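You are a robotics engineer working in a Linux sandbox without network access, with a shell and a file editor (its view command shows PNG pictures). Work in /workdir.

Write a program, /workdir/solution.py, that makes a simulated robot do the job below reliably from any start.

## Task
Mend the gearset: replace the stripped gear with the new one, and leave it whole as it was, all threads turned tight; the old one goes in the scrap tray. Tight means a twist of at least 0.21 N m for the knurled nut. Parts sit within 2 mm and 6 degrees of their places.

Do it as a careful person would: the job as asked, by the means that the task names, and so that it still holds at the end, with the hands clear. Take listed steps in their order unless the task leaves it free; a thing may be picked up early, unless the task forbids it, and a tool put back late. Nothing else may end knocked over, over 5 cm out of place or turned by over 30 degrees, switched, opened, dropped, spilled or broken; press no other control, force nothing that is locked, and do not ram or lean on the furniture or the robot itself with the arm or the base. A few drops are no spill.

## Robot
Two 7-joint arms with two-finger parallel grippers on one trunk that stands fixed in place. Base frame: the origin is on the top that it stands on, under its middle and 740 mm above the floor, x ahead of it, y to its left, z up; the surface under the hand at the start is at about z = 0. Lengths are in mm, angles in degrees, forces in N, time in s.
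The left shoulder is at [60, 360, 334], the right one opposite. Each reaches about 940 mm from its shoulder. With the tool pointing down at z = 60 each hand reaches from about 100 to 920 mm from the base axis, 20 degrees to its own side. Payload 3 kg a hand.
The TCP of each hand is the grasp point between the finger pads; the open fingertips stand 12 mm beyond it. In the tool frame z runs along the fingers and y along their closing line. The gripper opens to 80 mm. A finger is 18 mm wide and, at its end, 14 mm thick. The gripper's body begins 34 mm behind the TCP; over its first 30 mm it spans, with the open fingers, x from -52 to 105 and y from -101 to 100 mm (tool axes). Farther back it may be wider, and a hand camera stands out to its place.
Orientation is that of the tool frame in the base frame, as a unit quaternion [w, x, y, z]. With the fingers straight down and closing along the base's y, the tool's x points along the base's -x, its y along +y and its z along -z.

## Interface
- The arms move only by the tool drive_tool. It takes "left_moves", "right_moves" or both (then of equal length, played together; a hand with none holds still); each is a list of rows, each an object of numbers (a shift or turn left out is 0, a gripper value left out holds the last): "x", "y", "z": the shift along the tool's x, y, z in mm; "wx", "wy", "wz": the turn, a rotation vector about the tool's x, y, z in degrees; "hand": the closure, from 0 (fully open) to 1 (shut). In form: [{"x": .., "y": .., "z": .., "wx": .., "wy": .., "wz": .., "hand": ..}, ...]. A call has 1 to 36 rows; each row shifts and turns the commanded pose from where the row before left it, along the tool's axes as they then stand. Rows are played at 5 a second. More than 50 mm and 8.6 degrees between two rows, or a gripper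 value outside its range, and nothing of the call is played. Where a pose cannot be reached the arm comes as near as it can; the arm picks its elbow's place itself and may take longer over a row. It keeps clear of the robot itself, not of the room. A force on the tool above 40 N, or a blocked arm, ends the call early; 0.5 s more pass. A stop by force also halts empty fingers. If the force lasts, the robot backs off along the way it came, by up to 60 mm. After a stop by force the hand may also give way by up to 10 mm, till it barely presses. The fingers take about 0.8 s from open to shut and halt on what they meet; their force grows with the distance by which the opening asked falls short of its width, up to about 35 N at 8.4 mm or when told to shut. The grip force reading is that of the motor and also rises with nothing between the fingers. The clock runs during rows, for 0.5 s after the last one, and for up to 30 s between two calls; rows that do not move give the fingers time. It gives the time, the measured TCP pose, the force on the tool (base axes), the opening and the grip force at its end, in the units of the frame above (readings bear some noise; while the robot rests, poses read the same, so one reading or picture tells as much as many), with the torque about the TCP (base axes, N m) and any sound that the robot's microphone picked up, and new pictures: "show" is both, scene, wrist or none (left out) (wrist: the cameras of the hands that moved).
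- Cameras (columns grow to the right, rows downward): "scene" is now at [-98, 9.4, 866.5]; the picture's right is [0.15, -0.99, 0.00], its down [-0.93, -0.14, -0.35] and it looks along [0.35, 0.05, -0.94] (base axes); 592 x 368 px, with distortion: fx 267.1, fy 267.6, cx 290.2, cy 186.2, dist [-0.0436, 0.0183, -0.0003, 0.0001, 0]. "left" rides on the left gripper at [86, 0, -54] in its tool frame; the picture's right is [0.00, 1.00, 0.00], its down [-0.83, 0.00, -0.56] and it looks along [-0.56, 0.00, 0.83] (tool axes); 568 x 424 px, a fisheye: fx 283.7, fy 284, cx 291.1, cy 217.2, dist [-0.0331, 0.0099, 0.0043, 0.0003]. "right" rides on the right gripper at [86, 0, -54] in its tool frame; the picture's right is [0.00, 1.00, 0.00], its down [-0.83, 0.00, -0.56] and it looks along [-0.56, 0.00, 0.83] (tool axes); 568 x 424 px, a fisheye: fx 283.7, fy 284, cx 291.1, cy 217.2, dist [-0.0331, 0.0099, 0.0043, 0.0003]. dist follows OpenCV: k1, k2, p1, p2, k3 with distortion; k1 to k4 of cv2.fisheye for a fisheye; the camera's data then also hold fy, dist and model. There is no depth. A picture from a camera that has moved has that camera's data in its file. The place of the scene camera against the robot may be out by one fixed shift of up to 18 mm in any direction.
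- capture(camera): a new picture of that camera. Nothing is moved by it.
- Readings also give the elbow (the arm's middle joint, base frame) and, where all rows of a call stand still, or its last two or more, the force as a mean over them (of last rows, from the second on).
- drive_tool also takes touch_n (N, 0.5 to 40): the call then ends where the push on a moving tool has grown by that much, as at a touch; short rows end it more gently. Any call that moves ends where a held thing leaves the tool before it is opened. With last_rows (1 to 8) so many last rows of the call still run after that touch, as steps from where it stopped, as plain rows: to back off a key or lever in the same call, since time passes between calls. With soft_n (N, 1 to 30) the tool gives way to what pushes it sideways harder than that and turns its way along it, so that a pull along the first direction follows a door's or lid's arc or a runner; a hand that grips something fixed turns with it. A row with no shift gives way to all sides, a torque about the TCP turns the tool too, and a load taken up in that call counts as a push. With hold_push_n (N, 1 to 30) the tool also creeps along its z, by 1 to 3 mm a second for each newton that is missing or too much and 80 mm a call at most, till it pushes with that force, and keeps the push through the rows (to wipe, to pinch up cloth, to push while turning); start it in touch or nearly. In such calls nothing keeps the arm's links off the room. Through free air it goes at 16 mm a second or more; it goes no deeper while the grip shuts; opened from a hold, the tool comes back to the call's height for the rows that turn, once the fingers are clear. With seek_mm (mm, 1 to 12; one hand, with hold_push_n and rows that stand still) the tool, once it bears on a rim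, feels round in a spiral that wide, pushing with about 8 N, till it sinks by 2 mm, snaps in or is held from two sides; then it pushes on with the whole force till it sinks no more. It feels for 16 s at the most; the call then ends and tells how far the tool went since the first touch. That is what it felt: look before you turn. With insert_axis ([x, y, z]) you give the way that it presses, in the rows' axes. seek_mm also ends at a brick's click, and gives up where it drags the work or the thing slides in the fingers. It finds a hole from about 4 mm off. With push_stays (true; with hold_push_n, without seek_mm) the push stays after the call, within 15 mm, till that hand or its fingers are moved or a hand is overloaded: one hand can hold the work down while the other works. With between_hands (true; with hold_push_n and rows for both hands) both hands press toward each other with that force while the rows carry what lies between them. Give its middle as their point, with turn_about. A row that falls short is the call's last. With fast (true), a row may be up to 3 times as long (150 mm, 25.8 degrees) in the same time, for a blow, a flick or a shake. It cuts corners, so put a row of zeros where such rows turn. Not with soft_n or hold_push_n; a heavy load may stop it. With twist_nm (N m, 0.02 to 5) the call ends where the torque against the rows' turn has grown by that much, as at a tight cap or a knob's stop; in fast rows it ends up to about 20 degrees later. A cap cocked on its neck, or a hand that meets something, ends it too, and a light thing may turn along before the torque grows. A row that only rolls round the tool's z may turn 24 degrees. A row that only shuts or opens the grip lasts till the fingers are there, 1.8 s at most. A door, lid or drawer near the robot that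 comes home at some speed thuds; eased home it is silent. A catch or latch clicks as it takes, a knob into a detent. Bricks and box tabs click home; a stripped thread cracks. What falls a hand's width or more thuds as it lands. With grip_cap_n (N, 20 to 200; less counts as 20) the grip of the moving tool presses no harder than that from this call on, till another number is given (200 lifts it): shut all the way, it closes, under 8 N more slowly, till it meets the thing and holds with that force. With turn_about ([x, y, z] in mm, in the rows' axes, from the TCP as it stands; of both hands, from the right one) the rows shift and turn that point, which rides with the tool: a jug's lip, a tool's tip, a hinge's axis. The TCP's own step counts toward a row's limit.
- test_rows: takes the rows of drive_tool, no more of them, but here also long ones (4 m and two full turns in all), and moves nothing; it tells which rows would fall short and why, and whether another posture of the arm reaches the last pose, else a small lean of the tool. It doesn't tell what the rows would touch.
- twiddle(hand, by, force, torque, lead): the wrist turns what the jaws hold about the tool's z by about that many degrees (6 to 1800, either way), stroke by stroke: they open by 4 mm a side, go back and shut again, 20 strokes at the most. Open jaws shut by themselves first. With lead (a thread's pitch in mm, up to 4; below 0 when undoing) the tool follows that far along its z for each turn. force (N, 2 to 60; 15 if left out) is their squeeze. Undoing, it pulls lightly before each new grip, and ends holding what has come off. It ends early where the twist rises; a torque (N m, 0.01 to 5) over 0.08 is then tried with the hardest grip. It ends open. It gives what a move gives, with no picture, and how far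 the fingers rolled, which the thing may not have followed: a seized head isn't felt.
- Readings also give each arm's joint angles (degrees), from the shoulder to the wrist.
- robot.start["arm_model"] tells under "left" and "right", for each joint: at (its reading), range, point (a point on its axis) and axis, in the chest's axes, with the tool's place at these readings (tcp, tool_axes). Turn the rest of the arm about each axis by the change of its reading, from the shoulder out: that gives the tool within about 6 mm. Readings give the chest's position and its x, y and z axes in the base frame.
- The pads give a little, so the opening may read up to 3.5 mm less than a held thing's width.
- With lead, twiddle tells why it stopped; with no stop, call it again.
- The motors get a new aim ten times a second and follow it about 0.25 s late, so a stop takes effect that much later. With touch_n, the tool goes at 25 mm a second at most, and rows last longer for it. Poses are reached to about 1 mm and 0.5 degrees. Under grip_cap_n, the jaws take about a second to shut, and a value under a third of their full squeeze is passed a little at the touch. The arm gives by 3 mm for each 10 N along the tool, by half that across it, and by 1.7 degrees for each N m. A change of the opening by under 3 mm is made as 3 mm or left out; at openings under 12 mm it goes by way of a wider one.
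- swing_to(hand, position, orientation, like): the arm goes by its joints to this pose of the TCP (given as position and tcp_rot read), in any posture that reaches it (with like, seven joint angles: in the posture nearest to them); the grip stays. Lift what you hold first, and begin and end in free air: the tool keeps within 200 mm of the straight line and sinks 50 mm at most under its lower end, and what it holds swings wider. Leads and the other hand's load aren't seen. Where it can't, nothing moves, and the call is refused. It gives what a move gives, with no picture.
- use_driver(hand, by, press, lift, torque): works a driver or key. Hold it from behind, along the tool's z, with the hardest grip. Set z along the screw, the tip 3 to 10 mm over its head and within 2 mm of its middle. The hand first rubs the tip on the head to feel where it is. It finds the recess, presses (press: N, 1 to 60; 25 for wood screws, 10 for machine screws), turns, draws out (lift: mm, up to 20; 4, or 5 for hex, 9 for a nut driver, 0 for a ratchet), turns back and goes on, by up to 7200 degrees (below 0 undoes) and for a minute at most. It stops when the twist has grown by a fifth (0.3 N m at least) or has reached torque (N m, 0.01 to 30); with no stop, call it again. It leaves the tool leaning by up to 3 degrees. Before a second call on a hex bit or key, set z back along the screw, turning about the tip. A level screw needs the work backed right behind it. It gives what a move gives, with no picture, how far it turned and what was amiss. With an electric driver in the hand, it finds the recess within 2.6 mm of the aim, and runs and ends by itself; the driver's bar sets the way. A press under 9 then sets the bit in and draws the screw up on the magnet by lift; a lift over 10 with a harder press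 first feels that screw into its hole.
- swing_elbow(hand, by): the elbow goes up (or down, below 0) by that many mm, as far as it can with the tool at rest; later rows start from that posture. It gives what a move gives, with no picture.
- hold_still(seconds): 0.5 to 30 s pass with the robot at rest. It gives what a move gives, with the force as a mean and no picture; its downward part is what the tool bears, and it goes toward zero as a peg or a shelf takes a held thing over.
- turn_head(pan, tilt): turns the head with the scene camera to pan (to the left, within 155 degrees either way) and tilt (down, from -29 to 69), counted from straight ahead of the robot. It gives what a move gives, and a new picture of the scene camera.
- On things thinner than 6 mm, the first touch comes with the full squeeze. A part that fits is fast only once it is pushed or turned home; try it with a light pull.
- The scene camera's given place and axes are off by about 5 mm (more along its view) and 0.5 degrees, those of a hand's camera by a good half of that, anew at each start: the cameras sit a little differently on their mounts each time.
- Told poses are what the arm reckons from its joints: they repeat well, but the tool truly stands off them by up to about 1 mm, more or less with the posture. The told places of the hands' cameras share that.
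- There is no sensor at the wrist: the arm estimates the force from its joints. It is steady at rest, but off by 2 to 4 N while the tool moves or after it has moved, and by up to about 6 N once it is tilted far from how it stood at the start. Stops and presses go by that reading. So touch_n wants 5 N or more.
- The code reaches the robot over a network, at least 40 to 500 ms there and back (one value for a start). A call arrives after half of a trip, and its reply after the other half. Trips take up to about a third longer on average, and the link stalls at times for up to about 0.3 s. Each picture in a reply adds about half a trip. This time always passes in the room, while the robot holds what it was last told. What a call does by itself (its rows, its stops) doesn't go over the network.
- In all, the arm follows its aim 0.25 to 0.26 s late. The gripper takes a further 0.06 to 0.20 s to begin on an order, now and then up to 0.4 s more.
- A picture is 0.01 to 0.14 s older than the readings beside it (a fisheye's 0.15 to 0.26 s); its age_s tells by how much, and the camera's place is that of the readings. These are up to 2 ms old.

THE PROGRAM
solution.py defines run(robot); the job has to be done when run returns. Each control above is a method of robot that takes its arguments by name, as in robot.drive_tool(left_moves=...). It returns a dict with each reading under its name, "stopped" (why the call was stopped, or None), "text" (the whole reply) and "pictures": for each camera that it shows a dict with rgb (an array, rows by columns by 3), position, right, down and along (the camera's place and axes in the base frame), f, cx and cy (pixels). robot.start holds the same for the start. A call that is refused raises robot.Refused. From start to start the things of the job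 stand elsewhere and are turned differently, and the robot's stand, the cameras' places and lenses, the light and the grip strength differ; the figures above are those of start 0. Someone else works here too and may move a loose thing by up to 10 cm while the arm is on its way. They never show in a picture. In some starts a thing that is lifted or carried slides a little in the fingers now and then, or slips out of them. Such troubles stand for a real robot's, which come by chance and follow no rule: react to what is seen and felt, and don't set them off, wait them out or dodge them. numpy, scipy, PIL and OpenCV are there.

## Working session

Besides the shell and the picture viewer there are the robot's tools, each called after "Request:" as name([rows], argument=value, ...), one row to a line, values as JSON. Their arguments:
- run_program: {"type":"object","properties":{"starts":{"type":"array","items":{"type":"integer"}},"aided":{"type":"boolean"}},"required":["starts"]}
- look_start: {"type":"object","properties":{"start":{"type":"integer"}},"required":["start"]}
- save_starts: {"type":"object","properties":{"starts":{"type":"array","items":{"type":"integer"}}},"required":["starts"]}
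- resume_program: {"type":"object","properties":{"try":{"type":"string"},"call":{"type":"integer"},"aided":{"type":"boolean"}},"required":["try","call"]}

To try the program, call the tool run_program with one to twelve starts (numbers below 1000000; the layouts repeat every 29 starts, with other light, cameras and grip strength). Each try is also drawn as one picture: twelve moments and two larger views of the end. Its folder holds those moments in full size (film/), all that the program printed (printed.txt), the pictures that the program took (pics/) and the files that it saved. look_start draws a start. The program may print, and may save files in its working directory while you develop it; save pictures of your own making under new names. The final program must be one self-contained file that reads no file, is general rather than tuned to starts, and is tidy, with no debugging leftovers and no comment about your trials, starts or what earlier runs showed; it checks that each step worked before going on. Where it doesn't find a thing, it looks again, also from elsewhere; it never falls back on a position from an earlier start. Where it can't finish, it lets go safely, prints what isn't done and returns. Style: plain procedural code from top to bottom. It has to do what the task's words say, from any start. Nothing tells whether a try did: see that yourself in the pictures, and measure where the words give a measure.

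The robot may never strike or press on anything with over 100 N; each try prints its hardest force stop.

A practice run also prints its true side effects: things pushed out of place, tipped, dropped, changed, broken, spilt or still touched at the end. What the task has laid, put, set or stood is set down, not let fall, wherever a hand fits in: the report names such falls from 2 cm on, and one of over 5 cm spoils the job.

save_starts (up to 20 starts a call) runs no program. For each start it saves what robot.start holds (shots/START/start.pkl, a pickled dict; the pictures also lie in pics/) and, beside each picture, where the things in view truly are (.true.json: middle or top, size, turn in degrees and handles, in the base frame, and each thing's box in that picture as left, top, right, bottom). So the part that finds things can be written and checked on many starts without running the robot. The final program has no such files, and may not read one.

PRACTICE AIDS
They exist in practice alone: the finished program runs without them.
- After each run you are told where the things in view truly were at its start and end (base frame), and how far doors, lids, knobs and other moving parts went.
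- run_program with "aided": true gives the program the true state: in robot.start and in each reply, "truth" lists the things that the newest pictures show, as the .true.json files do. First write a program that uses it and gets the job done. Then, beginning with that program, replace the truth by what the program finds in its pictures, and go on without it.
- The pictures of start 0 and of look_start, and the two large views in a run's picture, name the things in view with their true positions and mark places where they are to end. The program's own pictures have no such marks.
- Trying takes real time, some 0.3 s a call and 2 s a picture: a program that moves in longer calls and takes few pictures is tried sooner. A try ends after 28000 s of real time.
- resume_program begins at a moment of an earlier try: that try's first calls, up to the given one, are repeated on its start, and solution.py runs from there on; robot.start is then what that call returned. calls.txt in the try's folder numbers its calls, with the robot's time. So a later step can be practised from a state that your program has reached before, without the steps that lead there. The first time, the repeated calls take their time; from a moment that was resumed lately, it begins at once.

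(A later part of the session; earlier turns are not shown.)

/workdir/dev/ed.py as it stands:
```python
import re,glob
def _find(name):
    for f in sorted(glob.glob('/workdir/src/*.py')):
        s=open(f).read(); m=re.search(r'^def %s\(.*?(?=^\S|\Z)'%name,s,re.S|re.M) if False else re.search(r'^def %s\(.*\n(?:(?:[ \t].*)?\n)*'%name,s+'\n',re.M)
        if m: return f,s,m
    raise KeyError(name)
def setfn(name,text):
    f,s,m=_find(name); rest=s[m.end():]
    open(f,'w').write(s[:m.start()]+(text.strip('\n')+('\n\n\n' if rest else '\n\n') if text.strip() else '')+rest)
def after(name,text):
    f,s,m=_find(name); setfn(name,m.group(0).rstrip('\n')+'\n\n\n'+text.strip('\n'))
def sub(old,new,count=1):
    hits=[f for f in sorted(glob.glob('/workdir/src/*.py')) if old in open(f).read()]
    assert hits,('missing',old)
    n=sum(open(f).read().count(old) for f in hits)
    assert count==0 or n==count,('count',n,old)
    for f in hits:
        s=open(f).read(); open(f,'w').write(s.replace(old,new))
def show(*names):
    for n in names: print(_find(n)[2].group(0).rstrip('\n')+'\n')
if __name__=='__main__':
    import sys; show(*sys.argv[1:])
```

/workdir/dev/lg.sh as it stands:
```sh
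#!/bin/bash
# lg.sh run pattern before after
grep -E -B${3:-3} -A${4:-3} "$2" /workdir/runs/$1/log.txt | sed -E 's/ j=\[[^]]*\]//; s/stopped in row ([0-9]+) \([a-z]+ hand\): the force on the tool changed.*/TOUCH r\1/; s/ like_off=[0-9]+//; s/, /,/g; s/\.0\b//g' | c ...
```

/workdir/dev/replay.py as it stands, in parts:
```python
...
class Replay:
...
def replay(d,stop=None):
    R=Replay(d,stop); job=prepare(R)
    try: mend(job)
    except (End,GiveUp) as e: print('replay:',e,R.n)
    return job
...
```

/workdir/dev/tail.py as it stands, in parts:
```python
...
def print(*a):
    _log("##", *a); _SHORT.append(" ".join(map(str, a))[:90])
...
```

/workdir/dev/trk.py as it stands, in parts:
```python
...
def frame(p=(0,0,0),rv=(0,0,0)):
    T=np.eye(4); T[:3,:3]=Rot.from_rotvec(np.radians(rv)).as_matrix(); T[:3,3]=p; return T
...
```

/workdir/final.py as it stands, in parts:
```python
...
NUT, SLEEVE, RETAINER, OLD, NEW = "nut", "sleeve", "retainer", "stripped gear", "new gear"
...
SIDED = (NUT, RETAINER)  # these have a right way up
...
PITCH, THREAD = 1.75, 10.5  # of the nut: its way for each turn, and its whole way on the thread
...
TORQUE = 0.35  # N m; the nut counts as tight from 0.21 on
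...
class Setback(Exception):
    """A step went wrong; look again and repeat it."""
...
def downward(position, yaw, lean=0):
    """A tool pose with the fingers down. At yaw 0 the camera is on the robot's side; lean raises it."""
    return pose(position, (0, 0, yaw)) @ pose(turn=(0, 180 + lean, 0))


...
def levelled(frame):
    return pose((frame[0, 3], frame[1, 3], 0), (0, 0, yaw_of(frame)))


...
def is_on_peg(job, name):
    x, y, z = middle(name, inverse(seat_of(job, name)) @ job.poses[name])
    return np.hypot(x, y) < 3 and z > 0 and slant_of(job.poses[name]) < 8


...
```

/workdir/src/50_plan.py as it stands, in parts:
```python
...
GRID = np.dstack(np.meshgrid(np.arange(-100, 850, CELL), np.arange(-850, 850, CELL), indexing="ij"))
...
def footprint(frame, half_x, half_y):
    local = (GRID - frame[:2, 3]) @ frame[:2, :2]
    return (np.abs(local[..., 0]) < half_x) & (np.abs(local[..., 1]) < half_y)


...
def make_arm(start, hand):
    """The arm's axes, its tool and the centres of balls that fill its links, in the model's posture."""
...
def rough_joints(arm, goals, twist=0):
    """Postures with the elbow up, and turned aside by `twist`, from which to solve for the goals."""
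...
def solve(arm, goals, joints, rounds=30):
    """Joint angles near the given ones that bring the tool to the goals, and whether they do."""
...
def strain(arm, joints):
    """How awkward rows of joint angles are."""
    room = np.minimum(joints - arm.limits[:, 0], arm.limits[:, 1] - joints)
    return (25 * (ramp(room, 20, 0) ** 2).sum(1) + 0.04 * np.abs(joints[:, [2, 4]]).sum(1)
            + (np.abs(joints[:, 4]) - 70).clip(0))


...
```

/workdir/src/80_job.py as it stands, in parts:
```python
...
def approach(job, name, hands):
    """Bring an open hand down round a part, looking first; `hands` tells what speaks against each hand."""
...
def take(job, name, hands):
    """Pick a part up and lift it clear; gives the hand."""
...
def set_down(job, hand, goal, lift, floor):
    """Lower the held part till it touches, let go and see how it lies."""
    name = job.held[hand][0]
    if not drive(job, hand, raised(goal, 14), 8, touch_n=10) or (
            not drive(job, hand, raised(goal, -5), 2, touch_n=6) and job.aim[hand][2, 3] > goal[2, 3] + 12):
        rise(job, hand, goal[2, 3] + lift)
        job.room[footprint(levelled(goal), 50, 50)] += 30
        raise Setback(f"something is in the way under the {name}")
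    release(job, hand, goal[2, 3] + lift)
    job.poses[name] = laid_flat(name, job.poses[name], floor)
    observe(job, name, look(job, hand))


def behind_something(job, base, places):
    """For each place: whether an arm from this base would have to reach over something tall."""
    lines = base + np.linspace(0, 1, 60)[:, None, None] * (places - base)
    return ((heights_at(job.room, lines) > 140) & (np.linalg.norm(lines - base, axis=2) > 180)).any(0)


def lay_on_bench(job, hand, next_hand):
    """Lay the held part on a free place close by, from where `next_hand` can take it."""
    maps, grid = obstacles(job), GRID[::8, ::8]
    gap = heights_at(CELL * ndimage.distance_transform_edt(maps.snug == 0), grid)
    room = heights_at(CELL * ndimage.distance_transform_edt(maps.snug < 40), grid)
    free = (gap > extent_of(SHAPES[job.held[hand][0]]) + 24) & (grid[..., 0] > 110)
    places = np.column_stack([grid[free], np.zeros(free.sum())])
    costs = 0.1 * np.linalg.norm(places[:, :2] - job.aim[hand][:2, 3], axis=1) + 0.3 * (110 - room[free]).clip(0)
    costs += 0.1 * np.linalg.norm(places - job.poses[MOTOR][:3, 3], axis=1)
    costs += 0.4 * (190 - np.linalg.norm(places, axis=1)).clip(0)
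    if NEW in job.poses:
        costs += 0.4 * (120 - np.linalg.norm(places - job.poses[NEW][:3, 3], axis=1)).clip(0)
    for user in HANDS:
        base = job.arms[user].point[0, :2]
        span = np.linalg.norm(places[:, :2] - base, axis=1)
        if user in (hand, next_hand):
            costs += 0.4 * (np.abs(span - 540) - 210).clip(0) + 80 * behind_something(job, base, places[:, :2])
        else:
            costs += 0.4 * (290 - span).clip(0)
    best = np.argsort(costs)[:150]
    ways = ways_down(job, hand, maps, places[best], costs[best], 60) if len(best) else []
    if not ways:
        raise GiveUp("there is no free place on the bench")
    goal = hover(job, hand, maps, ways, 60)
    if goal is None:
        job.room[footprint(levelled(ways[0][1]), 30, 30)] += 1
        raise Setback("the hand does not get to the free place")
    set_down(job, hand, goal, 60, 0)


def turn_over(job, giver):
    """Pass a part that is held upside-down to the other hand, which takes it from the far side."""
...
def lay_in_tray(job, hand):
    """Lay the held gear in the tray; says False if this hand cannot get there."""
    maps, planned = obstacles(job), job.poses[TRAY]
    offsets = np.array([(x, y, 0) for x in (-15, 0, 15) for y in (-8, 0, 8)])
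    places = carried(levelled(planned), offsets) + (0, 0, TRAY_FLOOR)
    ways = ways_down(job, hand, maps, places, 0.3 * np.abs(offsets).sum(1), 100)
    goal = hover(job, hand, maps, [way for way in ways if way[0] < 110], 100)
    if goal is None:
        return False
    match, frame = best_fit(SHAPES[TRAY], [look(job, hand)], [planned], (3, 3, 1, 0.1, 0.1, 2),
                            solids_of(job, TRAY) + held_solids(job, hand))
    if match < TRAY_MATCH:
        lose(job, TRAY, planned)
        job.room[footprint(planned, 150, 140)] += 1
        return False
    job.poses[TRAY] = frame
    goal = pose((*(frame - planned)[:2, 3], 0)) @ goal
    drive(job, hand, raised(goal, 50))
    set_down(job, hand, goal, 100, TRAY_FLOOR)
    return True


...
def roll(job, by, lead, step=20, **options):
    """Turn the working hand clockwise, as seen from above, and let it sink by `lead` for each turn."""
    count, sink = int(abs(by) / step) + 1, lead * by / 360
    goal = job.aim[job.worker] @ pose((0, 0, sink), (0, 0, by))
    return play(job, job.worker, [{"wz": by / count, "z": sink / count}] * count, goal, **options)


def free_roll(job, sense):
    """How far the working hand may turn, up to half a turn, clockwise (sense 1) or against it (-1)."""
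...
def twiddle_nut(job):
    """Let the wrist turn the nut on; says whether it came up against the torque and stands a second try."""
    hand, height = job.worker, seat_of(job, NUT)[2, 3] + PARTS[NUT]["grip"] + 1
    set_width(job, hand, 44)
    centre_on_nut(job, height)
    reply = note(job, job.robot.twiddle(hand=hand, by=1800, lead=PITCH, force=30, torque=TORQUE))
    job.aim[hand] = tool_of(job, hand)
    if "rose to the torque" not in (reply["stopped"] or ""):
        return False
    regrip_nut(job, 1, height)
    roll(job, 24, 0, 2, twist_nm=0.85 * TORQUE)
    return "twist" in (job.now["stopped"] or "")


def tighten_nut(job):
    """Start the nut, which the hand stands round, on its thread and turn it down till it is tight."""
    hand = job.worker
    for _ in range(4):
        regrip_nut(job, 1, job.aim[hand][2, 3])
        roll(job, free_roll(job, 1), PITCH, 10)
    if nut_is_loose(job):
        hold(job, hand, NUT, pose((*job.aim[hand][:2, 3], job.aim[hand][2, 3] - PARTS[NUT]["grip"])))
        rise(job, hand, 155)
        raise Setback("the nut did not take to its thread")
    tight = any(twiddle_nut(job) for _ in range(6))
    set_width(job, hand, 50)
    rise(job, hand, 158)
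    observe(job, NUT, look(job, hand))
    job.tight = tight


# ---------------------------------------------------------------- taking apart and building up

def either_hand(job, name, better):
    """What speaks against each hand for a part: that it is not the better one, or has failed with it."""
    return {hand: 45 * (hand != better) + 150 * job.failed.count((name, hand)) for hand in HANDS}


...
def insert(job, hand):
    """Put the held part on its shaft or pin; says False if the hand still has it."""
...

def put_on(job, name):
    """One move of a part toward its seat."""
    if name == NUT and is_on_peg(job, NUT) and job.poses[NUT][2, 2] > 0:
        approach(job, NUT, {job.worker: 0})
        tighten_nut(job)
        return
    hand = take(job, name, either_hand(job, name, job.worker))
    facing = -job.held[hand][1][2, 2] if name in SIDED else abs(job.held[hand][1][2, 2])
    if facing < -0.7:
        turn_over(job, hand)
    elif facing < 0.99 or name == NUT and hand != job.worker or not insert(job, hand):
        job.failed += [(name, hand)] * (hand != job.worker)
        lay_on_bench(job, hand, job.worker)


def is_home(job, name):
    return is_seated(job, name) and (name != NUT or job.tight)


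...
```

```bash
cd /workdir && cat > /tmp/t7.py <<'EOF'
exec(open('/workdir/dev/replay.py').read())
R=Replay('019_start13'); arm=make_arm(R.start,'right'); print(arm.limits.tolist(), arm.point[0])
for z in (13,75):
  for s in list(range(280,420,15))+[500,600,700,750,800,850,880]:
    p=arm.point[0]*(1,1,0)+(s*0.7071,s*0.7071,z)
    g=np.array([downward(p,45)]*3); j,ok=solve(arm,g,rough_joints(arm,g,np.array((0,45,-45))),40)
    print(z,s,ok.astype(int),strain(arm,j).round(),j[0].round())
EOF
python /tmp/t7.py; grep -n "rank\|##" runs/019_start13/log.txt | sed -n '14,22p' | cut -c1-210; dev/lg.sh 019_start50 "REFUSED" 1 1 160 | head -50
```

```text
[[-164.0, 164.0], [-99.0, 99.0], [-164.0, 164.0], [6.0, 174.0], [-164.0, 164.0], [-33.0, 179.0], [-209.0, 119.0]] [  60.14 -359.98  334.  ]
13 280 [0 1 1] [19. 19. 19.] [ 45.  17.  -0. 172.  -0.  -9.   0.]
13 295 [1 1 1] [16. 13. 13.] [ 45.  17.  -0. 170.  -0.  -7.  -0.]
13 310 [1 1 1] [11.  9.  9.] [ 45.  18.  -0. 167.  -0.  -5.  -0.]
13 325 [1 1 1] [8. 6. 6.] [ 45.  18.  -0. 165.   0.  -3.  -0.]
13 340 [1 1 1] [5. 4. 4.] [ 45.  19.  -0. 163.   0.  -2.  -0.]
13 355 [1 1 1] [2. 3. 3.] [ 45.  20.  -0. 160.   0.   0.  -0.]
13 370 [1 1 1] [1. 2. 2.] [ 45.  20.  -0. 158.   0.   2.  -0.]
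13 385 [1 1 1] [0. 2. 2.] [ 45.  21.  -0. 155.   0.   3.  -0.]
13 400 [1 1 1] [0. 2. 2.] [ 45.  22.  -0. 153.   0.   5.  -0.]
13 415 [1 1 1] [0. 2. 2.] [ 45.  23.  -0. 150.   0.   7.  -0.]
13 500 [1 1 1] [0. 3. 3.] [ 45.  30.  -0. 134.   0.  16.  -0.]
13 600 [1 1 1] [0. 3. 3.] [ 45.  40.  -0. 114.   0.  27.  -0.]
13 700 [1 1 1] [0. 3. 3.] [45. 53. -0. 87.  0. 40. -0.]
13 750 [1 1 1] [0. 3. 3.] [45. 62. -0. 69.  0. 49. -0.]
13 800 [1 1 1] [2. 5. 5.] [45. 85. -0. 27.  0. 69. -0.]
13 850 [0 0 0] [15.  6.  6.] [45. 91. -0. 16.  0. 69. -0.]
13 880 [0 0 0] [17.  7.  7.] [45. 91. -0. 15.  0. 67. -0.]
75 280 [0 0 0] [19. 22. 22.] [ 45.  -4.  -0. 172.  -0.   7.   0.]
75 295 [0 0 0] [19. 21. 21.] [ 45.  -2.  -0. 172.  -0.   8.   0.]
75 310 [1 1 1] [19. 21. 21.] [ 45.   0.  -0. 171.  -0.   8.   0.]
75 325 [1 1 1] [14. 15. 15.] [ 45.   2.  -0. 169.  -0.   9.  -0.]
75 340 [1 1 1] [ 9. 11. 11.] [ 45.   3.  -0. 166.  -0.  10.  -0.]
75 355 [1 1 1] [6. 7. 7.] [ 45.   5.  -0. 164.   0.  12.  -0.]
75 370 [1 1 1] [3. 5. 5.] [ 45.   6.  -0. 161.   0.  13.  -0.]
75 385 [1 1 1] [1. 3. 3.] [ 45.   8.  -0. 158.   0.  14.  -0.]
75 400 [1 1 1] [0. 2. 2.] [ 45.  10.  -0. 156.   0.  15.  -0.]
75 415 [1 1 1] [0. 2. 2.] [ 45.  11.  -0. 153.   0.  16.  -0.]
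75 500 [1 1 1] [0. 3. 3.] [ 45.  20.  -0. 137.   0.  23.  -0.]
75 600 [1 1 1] [0. 3. 3.] [ 45.  31.  -0. 116.   0.  33.  -0.]
75 700 [1 1 1] [0. 3. 3.] [45. 45. -0. 90.  0. 45. -0.]
75 750 [1 1 1] [0. 3. 3.] [45. 55. -0. 72.  0. 53. -0.]
75 800 [1 1 1] [0. 2. 2.] [45. 72. -0. 41.  0. 67. -0.]
75 850 [0 0 0] [12.  5.  5.] [45. 87. -0. 14.  0. 74. -0.]
75 880 [0 0 0] [16.  6.  6.] [45. 88. -0. 13.  0. 70. -0.]
204:   > rank right 14400->144 cost 95 at [420.0, -310.0, 17.0] j=[8.0, 5.0, -0.0, 162.0, -0.0, 13.0, -82.0]
216:   > rank left 48->21 cost 60 at [159.0, 10.0, 78.0] j=[74.0, -11.0, 0.0, 163.0, -0.0, 28.0, -106.0]
217:   > rank right 48->21 cost 4 at [159.0, 10.0, 78.0] j=[75.0, -8.0, -0.0, 159.0, -0.0, 29.0, -105.0]
231:   > rank right 1728->345 cost 3 at [190.0, 228.0, 17.0] j=[78.0, 27.0, -0.0, 116.0, 0.0, 37.0, -57.0]
243:   > rank left 336->15 cost 135 at [36.0, -88.0, 16.0] j=[83.0, 28.0, 3.0, 122.0, 21.0, 67.0, 18.0]
244:   > rank right 336->14 cost 148 at [36.0, -88.0, 16.0] j=[77.0, 0.0, 3.0, 168.0, 75.0, 42.0, 17.0]
258:   > rank left 14400->330 cost 69 at [140.0, -130.0, 17.0] j=[75.0, 36.0, 2.0, 106.0, 10.0, 77.0, 11.0]
269:   > rank left 336->168 cost 197 at [140.0, -130.0, 14.0] j=[81.0, 20.0, 0.0, 138.0, -0.0, 23.0, 13.0]
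270:   > rank right 336->46 cost 93 at [140.0, -130.0, 16.0] j=[70.0, 1.0, 0.0, 163.0, 2.0, 45.0, 1.0]
229 swing l t=418 p=[271.8,-91.1,227.3] w=68.9 F=[-1,0,-1]  
230 swing_to REFUSED it found no way there; nothing moved
231 swing l t=421 p=[295.9,-360.1,183.4] w=68.9 F=[-0,-1,0]  
232 swing_to REFUSED it found no way there; nothing moved
233 swing l t=422 p=[296.1,-359.9,274.2] w=68.9 F=[-1,-0,1]  
234 swing_to REFUSED it found no way there; nothing moved
236 swing_to REFUSED it found no way there; nothing moved
237 swing_to REFUSED it found no way there; nothing moved
238 swing l t=425 p=[216,-360.5,274.3] w=68.9 F=[-1,-1,-1]  
239 swing_to REFUSED it found no way there; nothing moved
241 swing_to REFUSED it found no way there; nothing moved
242 swing_to REFUSED it found no way there; nothing moved
243 swing_to REFUSED it found no way there; nothing moved
245 swing l t=428 p=[216.5,-360.7,186.9] w=68.9 F=[-0,0,1]  
```

```bash
cd /workdir && cat > /tmp/e2.py <<'EOF'
exec(open('dev/ed.py').read().split("if __name__")[0])
sub('return "twist" in (job.now["stopped"] or "")','return "torque grew" in (job.now["stopped"] or "")')
sub('roll(job, free_roll(job, 1), PITCH, 10)','roll(job, free_roll(job, 1), PITCH, 10, twist_nm=TORQUE)')
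sub('''    job.tight = tight
''','''    job.tight = tight
    if not tight:
        raise Setback("the nut does not come tight")
''')
sub('''        if user in (hand, next_hand):
            costs += 0.4 * (np.abs(span - 540) - 210).clip(0) + 80 * behind_something(job, base, places[:, :2])
''','''        if user in (hand, next_hand):
            costs += (3 if user == next_hand else 0.4) * (np.abs(span - 560) - 200).clip(0)
            costs += 80 * behind_something(job, base, places[:, :2])
''')
setfn('put_on','''
def put_on(job, name):
    """One move of a part toward its seat."""
    if name == NUT and is_on_peg(job, NUT) and job.poses[NUT][2, 2] > 0:
        approach(job, NUT, {job.worker: 0})
        tighten_nut(job)
        return
    hand = take(job, name, either_hand(job, name, job.worker))
    facing = -job.held[hand][1][2, 2] if name in SIDED else abs(job.held[hand][1][2, 2])
    if facing < -0.7:
        turn_over(job, hand)
    elif facing < 0.99:
        shun(job, job.aim[hand], 30)
        lay_on_bench(job, hand, job.worker)
    elif name == NUT and hand != job.worker or not insert(job, hand):
        job.failed += [(name, hand)] * (hand != job.worker)
        lay_on_bench(job, hand, job.worker)
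''')
after('unmap','''
def shun(job, frame, radius, height=1):
    """Count the bench round this pose as taken by something of this height."""
    job.room[np.linalg.norm(GRID - frame[:2, 3], axis=2) < radius] += height
''')
sub("job.room[footprint(levelled(goal), 50, 50)] += 30","shun(job, goal, 55, 30)")
sub("job.room[footprint(levelled(ways[0][1]), 30, 30)] += 1","shun(job, ways[0][1], 30)")
sub("job.room[footprint(planned, 150, 140)] += 1","shun(job, planned, 170)")
EOF
python /tmp/e2.py && ./build.sh && cat src/20_shapes.py src/30_fit.py
```

```text
1814 final.py

# ---------------------------------------------------------------- shapes
# A shape has edges (rows of point and tangent), drums whose outline depends on the view,
# convex solids that hide things (rows of planes), patches (points of a known colour) and
# a halo (a colour that is not to be seen round it).

def ring(radius, z, count, x=0.0, y=0.0):
    angle = (np.arange(count) + 0.5) * 2 * np.pi / count
    cos, sin = np.cos(angle), np.sin(angle)
    return np.column_stack([x + radius * cos, y + radius * sin, z + 0 * cos, -sin, cos, 0 * cos])


def line(start, end, count):
    start, run = np.array(start, float), np.subtract(end, start)
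    along = (np.arange(count)[:, None] + 0.5) / count
    return np.hstack([start + along * run, np.tile(run / np.linalg.norm(run), (count, 1))])


def outline(half_x, half_y, z, count, short=0):
    """The sides of a rectangle, each stopping short of the corners."""
    x, y = half_x - short, half_y - short
    return np.vstack([line((-x, s * half_y, z), (x, s * half_y, z), count) for s in (1, -1)]
                     + [line((s * half_x, -y, z), (s * half_x, y, z), count) for s in (1, -1)])


def drum(radius, low, high, x=0.0, y=0.0):
    normals = ring(1, 0, 16)[:, :3]
    sides = np.column_stack([normals, normals @ (x, y, 0) + 0.98 * radius - 0.2])
    return np.vstack([sides, (0, 0, 1, high - 0.3), (0, 0, -1, -low - 0.3)])


def block(low, high):
    return np.vstack([np.column_stack([np.eye(3), np.subtract(high, 0.3)]),
                      np.column_stack([-np.eye(3), -np.add(low, 0.3)])])


def moved_edges(frame, edges):
    return np.hstack([carried(frame, edges[:, :3]), edges[:, 3:] @ frame[:3, :3].T])


def moved_solid(frame, solid):
    normals = solid[:, :3] @ frame[:3, :3].T
    return np.column_stack([normals, solid[:, 3] + normals @ frame[:3, 3]])


def shape(edges, solids, patches, drums=(), halo=None):
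    return SimpleNamespace(edges=np.vstack(edges), solids=solids, drums=drums, halo=halo,
                           patches={colour: np.vstack(rows)[:, :3] for colour, rows in patches.items()})


def sleeve_shape():
    edges = [ring(r, z, n) for z in (0, 15.6) for r, n in ((10.2, 48), (6.2, 16))]
    faces = [ring(8.2, z, 16) for z in (0, 15.6)] + [ring(10.2, 7.8, 24)]
    return shape(edges, [drum(10.2, 0, 15.6)], {"red": faces}, [(10.2, 0, 15.6)], "red")


def nut_shape():
    edges = [ring(16.5, z, 48) for z in (2.6, 12.4)] + [ring(6.2, z, 24) for z in (0, 12.5)] + [ring(10, 0, 24)]
    faces = [ring(12, z, 16) for z in (2.6, 12.5)] + [ring(16.5, 7.5, 24)]
    return shape(edges, [drum(16.5, 2.6, 12.5), drum(10, 0, 4)], {"black": faces}, [(16.4, 2.6, 12.4)], "black")


def teeth(z):
    flanks = np.vstack([line((22.6, s * 1.3, z), (25.4, s * 0.95, z), 2) for s in (1, -1)])
    return np.vstack([moved_edges(spun(a), flanks) for a in range(0, 360, 15)])


def gear_shape(name):
    edges = [ring(r, z, 24) for z in (-0.2, 14.2) for r in (9.2 if name == NEW else 10.7, 6.4)]
    edges += [teeth(z) if name == NEW else ring(22.5, z, 48) for z in (0, 14)]
    faces = [ring(r, z, 16) for z in (0, 14) for r in (14, 19)]
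    if name == NEW:
        return shape(edges, [drum(25.5, 0, 14)], {"white": faces}, halo="white")
    return shape(edges, [drum(22, 0, 14)], {"wood": faces, "grey": [ring(8, z, 16) for z in (0, 14)]}, halo="grey")


def retainer_shape():
    arm = np.vstack([ring(8.5, 2.7, 24, 36), ring(4.8, 2.7, 12, 36), ring(8.5, 0, 24, 36)]
                    + [line((14, s * 5.9, z), (29, s * 5.9, z), 7) for s in (1, -1) for z in (0, 2.7)])
    arm = arm[(arm[:, 0] > 29.5) | (np.abs(arm[:, 1]) > 5.8)]
    face = np.vstack([part for z in (0, 2.7) for part in (line((15, 0, z), (29, 0, z), 5), ring(6.7, z, 6, 36))])
    turns = [spun(a) for a in (60, 180, 300)]
    edges = [moved_edges(t, arm) for t in turns] + [ring(13.6, 15, 40), ring(7.0, 15, 20), ring(7.0, 0, 20)]
    solids = [moved_solid(t, s) for t in turns for s in (block((0, -5.9, 0), (30, 5.9, 2.7)), drum(8.5, 0, 2.7, 36))]
    faces = [moved_edges(t, face) for t in turns] + [ring(10.3, z, 12) for z in (0, 15)] + [ring(13.6, 9, 12)]
    return shape(edges, solids + [drum(13.6, 0, 15)], {"brass": faces}, [(13.6, 3, 15)], "brass")


def motor_shape():
    """What stays of the gearset: plate, motor, carrier, shaft and pins."""
    edges = [outline(59.7, 79.7, 5, 24), ring(59.5, 54, 64), ring(47.5, 63, 32), ring(5, 125.9, 24)]
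    edges += [ring(5.7, 7.8, 12, x, y) for x in (47.5, -47.5) for y in (67.5, -67.5)]
    edges += [ring(3.8, 85.2, 16, x, y) for x, y in PINS]
    solids = [block((-59.7, -79.7, 0), (59.7, 79.7, 5)), drum(59.5, 12, 54), drum(47.5, 50, 63),
              drum(13, 60, 79), drum(6, 70, 121), drum(5, 70, 125.9)] + [drum(4, 60, 85.2, x, y) for x, y in PINS]
    patches = {"grey": [outline(54, 74, 5, 12)], "wood": [outline(66, 86, 0, 12)]}
    return shape(edges, solids, patches, [(6, 84, 120)])


def tray_shape():
    walls = [block((-65, y, 0), (65, y + 3, 28)) for y in (-50, 47)]
    walls += [block((x, -50, 0), (x + 3, 50, 28)) for x in (-65, 62)]
    patches = {"red": [outline(58, 43, 26, 8), outline(30, 20, 4, 3)], "wood": [outline(73, 58, 0, 8)]}
    return shape([outline(65, 50, 28, 16, 8), outline(64, 49, 0, 16, 8)], walls, patches)


def hand_solids(width):
    """The fingers and the gripper's body in the tool frame."""
    gap = width / 2
    finger = [block((-11, gap - 1, -8), (11, gap + 16, 14)), block((-13, gap + 5, -40), (13, gap + 29, -4))]
    return finger + [moved_solid(spun(180), s) for s in finger] + [block((-26, -105, -110), (26, 105, -32))]


SHAPES = {NUT: nut_shape(), SLEEVE: sleeve_shape(), RETAINER: retainer_shape(),
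          OLD: gear_shape(OLD), NEW: gear_shape(NEW), MOTOR: motor_shape(), TRAY: tray_shape()}


def combined(placed):
    """One shape out of several (shape, frame) pairs; the frames only turn about z."""
    patches, drums = {}, []
    for body, frame in placed:
        drums += [(radius, low + frame[2, 3], high + frame[2, 3]) for radius, low, high in body.drums]
        for colour, points in body.patches.items():
            patches.setdefault(colour, []).append(carried(frame, points))
    return shape([moved_edges(frame, body.edges) for body, frame in placed],
                 [moved_solid(frame, solid) for body, frame in placed for solid in body.solids], patches, drums)


# ---------------------------------------------------------------- pictures

def make_shot(picture, tool, mount, width):
    """A hand camera's picture with its pose, its slopes and colours, and what the hand hides of it."""
    smooth = cv2.GaussianBlur(picture["rgb"].astype(np.float32), (0, 0), 0.7)
    shot = SimpleNamespace(lens=picture, tool=tool, camera=tool @ mount, smooth=smooth,
                           slopes=[cv2.Sobel(smooth, cv2.CV_32F, dx, 1 - dx, ksize=1) / 2 for dx in (1, 0)],
                           blockers=[moved_solid(tool, solid) for solid in hand_solids(width)])
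    v, u = np.mgrid[2:smooth.shape[0]:4, 2:smooth.shape[1]:4]
    u, v = (u - picture["cx"]) / picture["f"], (v - picture["cy"]) / picture["fy"]
    angle = np.hypot(u, v) * (1 + 0.025 * (u * u + v * v))
    rays = np.dstack([u * np.sinc(angle / np.pi), v * np.sinc(angle / np.pi), np.cos(angle)])
    behind = hidden(carried(shot.camera, 300 * rays.reshape(-1, 3)), shot.camera[:3, 3], shot.blockers)
    shot.hand_mask = cv2.resize(behind.reshape(u.shape).astype(np.float32), smooth.shape[1::-1])
    shot.colours = {colour: share * (1 - shot.hand_mask) for colour, share in colour_maps(shot).items()}
    return shot


def ramp(values, zero, one):
    return np.clip((values - zero) / (one - zero), 0, 1)


def colour_maps(shot):
    """For each colour a picture from 0 to 1. Colours are measured against the bench's wood."""
    logs = np.log(shot.smooth + 2)
    tones = np.dstack([logs[..., 0] - logs[..., 1], logs[..., 2] - logs[..., 1], logs[..., 1]])
    spots = project(shot, np.mgrid[60:500:10, -450:450:10, 0:1].reshape(3, -1).T)
    bench = sample(tones, spots[None])[0][in_picture(shot, spots)]
    for some in (bench, tones[::4, ::4].reshape(-1, 3), np.tile((0.29, -0.38, 4.3), (99, 1))):
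        wood = some[(np.abs(some[:, 0] - 0.3) < 0.17) & (np.abs(some[:, 1] + 0.42) < 0.25) & (some[:, 2] > 3.3)]
        if len(wood) > 50:
            break
    red, blue, light = np.moveaxis((tones - np.median(wood, 0)).astype(np.float32), 2, 0)
    green = -red - 0.42 * blue
    maps = {"wood": ramp(np.abs(green), 0.14, 0.08) * ramp(blue, 0.23, 0.15) * ramp(light, -1.4, -1.0),
            "brass": ramp(green, 0.07, 0.13) * ramp(blue, 0.2, 0.05),
            "red": ramp(red, 0.15, 0.35),
            "grey": ramp(blue, 0.12, 0.24) * ramp(red, 0, -0.12)}
    maps["white"] = maps["grey"] * ramp(light, -0.3, 0.1)
    maps["black"] = np.maximum(maps["grey"], ramp(light, -0.8, -1.2)) * ramp(light, 0.1, -0.4) * (1 - maps["red"])
    return maps


def pixels(lens, points):
    """Project points, given in the camera's frame, through its fisheye lens."""
    x, y, z = np.moveaxis(points, -1, 0)
    off = np.hypot(x, y) + 1e-9
    angle = np.arctan2(off, z)
    scale = angle * np.polyval([*lens["dist"][::-1], 1], angle ** 2) / off
    return np.stack([lens["f"] * x * scale + lens["cx"], lens["fy"] * y * scale + lens["cy"]], -1)


def project(shot, points):
    return pixels(shot.lens, carried(inverse(shot.camera), points))


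def in_picture(shot, spots):
    height, width = shot.smooth.shape[:2]
    u, v = spots[..., 0], spots[..., 1]
    inside = (u > 4) & (u < width - 5) & (v > 4) & (v < height - 5)
    return inside & (np.hypot(u - shot.lens["cx"], v - shot.lens["cy"]) < 1.02 * shot.lens["f"])


def sample(image, spots, how=cv2.INTER_LINEAR):
    """The image's values at an array (two axes and u, v) of pixel positions."""
    return cv2.remap(image, spots.astype(np.float32), None, how)


def hidden(points, eye, solids):
    """Which points the eye cannot see for the solids."""
    result = np.zeros(len(points), bool)
    for solid in solids:
        rate = (eye - points) @ solid[:, :3].T
        crossing = (solid[:, 3] - points @ solid[:, :3].T) / np.where(np.abs(rate) < 1e-9, 1e-9, rate)
        result |= np.where(rate < 0, crossing, 0).max(1).clip(0) < np.where(rate < 0, 1, crossing).min(1).clip(None, 1)
    return result


def in_sight(shot, body, frame, points, others):
    """Which of the body's points the shot shows, with the body at this frame."""
    eye, world = shot.camera[:3, 3], carried(frame, points)
    seen = in_picture(shot, project(shot, world)) & ~hidden(points, carried(inverse(frame), eye)[0], body.solids)
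    seen[seen] = ~hidden(world[seen], eye, shot.blockers + list(others))
    return seen


def edges_in_sight(shot, body, frame, others):
    eye = carried(inverse(frame), shot.camera[:3, 3])[0]
    edges = [body.edges]
    for radius, low, high in body.drums:
        aside = np.arccos(min(1, radius / max(np.hypot(eye[0], eye[1]), 1e-6)))
        for angle in np.arctan2(eye[1], eye[0]) + np.array([aside, -aside]):
            x, y = radius * np.cos(angle), radius * np.sin(angle)
            edges.append(line((x, y, low), (x, y, high), int((high - low) / 2)))
    edges = np.vstack(edges)
    return edges[in_sight(shot, body, frame, edges[:, :3], others)]


def find_edges(shot, edges, reach):
    """For edges in the camera's frame: the nearest clear edges of the picture, their normals and strengths."""
    spots = pixels(shot.lens, edges[:, :3])
    normals = (pixels(shot.lens, edges[:, :3] + 0.1 * edges[:, 3:]) - spots)[:, ::-1] * (1, -1)
    normals /= np.linalg.norm(normals, axis=1, keepdims=True) + 1e-9
    steps = np.arange(-reach - 0.5, reach + 0.6, 0.5)
    probes = spots[:, None] + steps[:, None] * normals[:, None]
    du, dv = (sample(slope, probes, cv2.INTER_CUBIC) for slope in shot.slopes)
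    nu, nv = normals[:, None, :1], normals[:, None, 1:]
    across, along = np.linalg.norm(du * nu + dv * nv, axis=2), np.linalg.norm(du * nv - dv * nu, axis=2)
    before, here, after = across[:, :-2], across[:, 1:-1], across[:, 2:]
    strength = np.where((here > before) & (here >= after), np.maximum(here - 0.7 * along[:, 1:-1], 0), 0)
    best = np.arange(len(edges)), (strength * np.exp(-1.4 * (steps[1:-1] / reach) ** 2)).argmax(1)
    peak = 0.25 * (before - after)[best] / np.minimum((before - 2 * here + after)[best], -1e-6)
    offset = steps[1:-1][best[1]] + peak.clip(-0.5, 0.5)
    return spots + offset[:, None] * normals, normals, np.minimum(strength[best] / 8, 1)


def fit(body, shots, place, spread, reaches, others=()):
    """The numbers x with which place(x, shot), the body's pose, lays its edges onto those of the pictures.

    x is expected to be 0, give or take `spread`; edges are sought within each of `reaches` pixels in turn.
    """
    spread = np.array(spread, float)
    x = np.zeros(len(spread))
    for reach in reaches:
        errors, slopes, weights = [], [], []
        for shot in shots:
            edges = edges_in_sight(shot, body, place(x, shot), others)
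            if len(edges) < 8:
                continue
            frames = inverse(shot.camera) @ [place(x + step, shot) for step in [0 * x, *np.diag(spread / 100)]]
            found, normals, strength = find_edges(shot, moved_edges(frames[0], edges), reach)
            misses = ((pixels(shot.lens, carried(frames, edges[:, :3])) - found) * normals).sum(2)
            errors.append(misses[0])
            slopes.append(100 * (misses[1:] - misses[0]).T)
            weights.append(strength)
        if not errors:
            break
        errors, slopes, weights = np.concatenate(errors), np.vstack(slopes), np.concatenate(weights)
        step = 0 * x
        for _ in range(6):
            trust = weights / (1 + ((errors + slopes @ step) / (0.3 * reach)) ** 2)
            step = -np.linalg.solve(slopes.T @ (slopes * trust[:, None]) + np.eye(len(x)),
                                    slopes.T @ (trust * errors) + x / spread)
        x = x + step * spread
    return x


def fit_pose(body, shots, frame, spread, reaches, others=()):
    """Refine a pose; `spread` is for the shifts along and the turns about the base axes."""
    return nudged(frame, fit(body, shots, lambda x, shot: nudged(frame, x), spread, reaches, others))


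def edge_match(body, shots, frame, others=(), slack=0.8):
    """From 0 to 1: how much of the body's edges the pictures show within `slack` pixels."""
    marks = [np.zeros(10)]
    for shot in shots:
        edges = edges_in_sight(shot, body, frame, others)
        if len(edges):
            edges = moved_edges(inverse(shot.camera) @ frame, edges)
            found, _, strength = find_edges(shot, edges, 2 * slack)
            miss = np.linalg.norm(found - pixels(shot.lens, edges[:, :3]), axis=1)
            marks.append(strength * np.exp(-0.5 * (miss / slack) ** 2))
    return np.concatenate(marks).mean()


def colour_match(body, shots, frame, others=()):
    """From 0 to 1: how well the body's patches have their colours in the pictures."""
    shares = []
    for colour, points in body.patches.items():
        marks = [np.zeros(1)]
        for shot in shots:
            seen = points[in_sight(shot, body, frame, points, others)]
            if len(seen):
                marks.append(sample(shot.colours[colour], project(shot, carried(frame, seen))[None])[0])
        shares.append(np.concatenate(marks).mean())
    return np.mean(shares)
```

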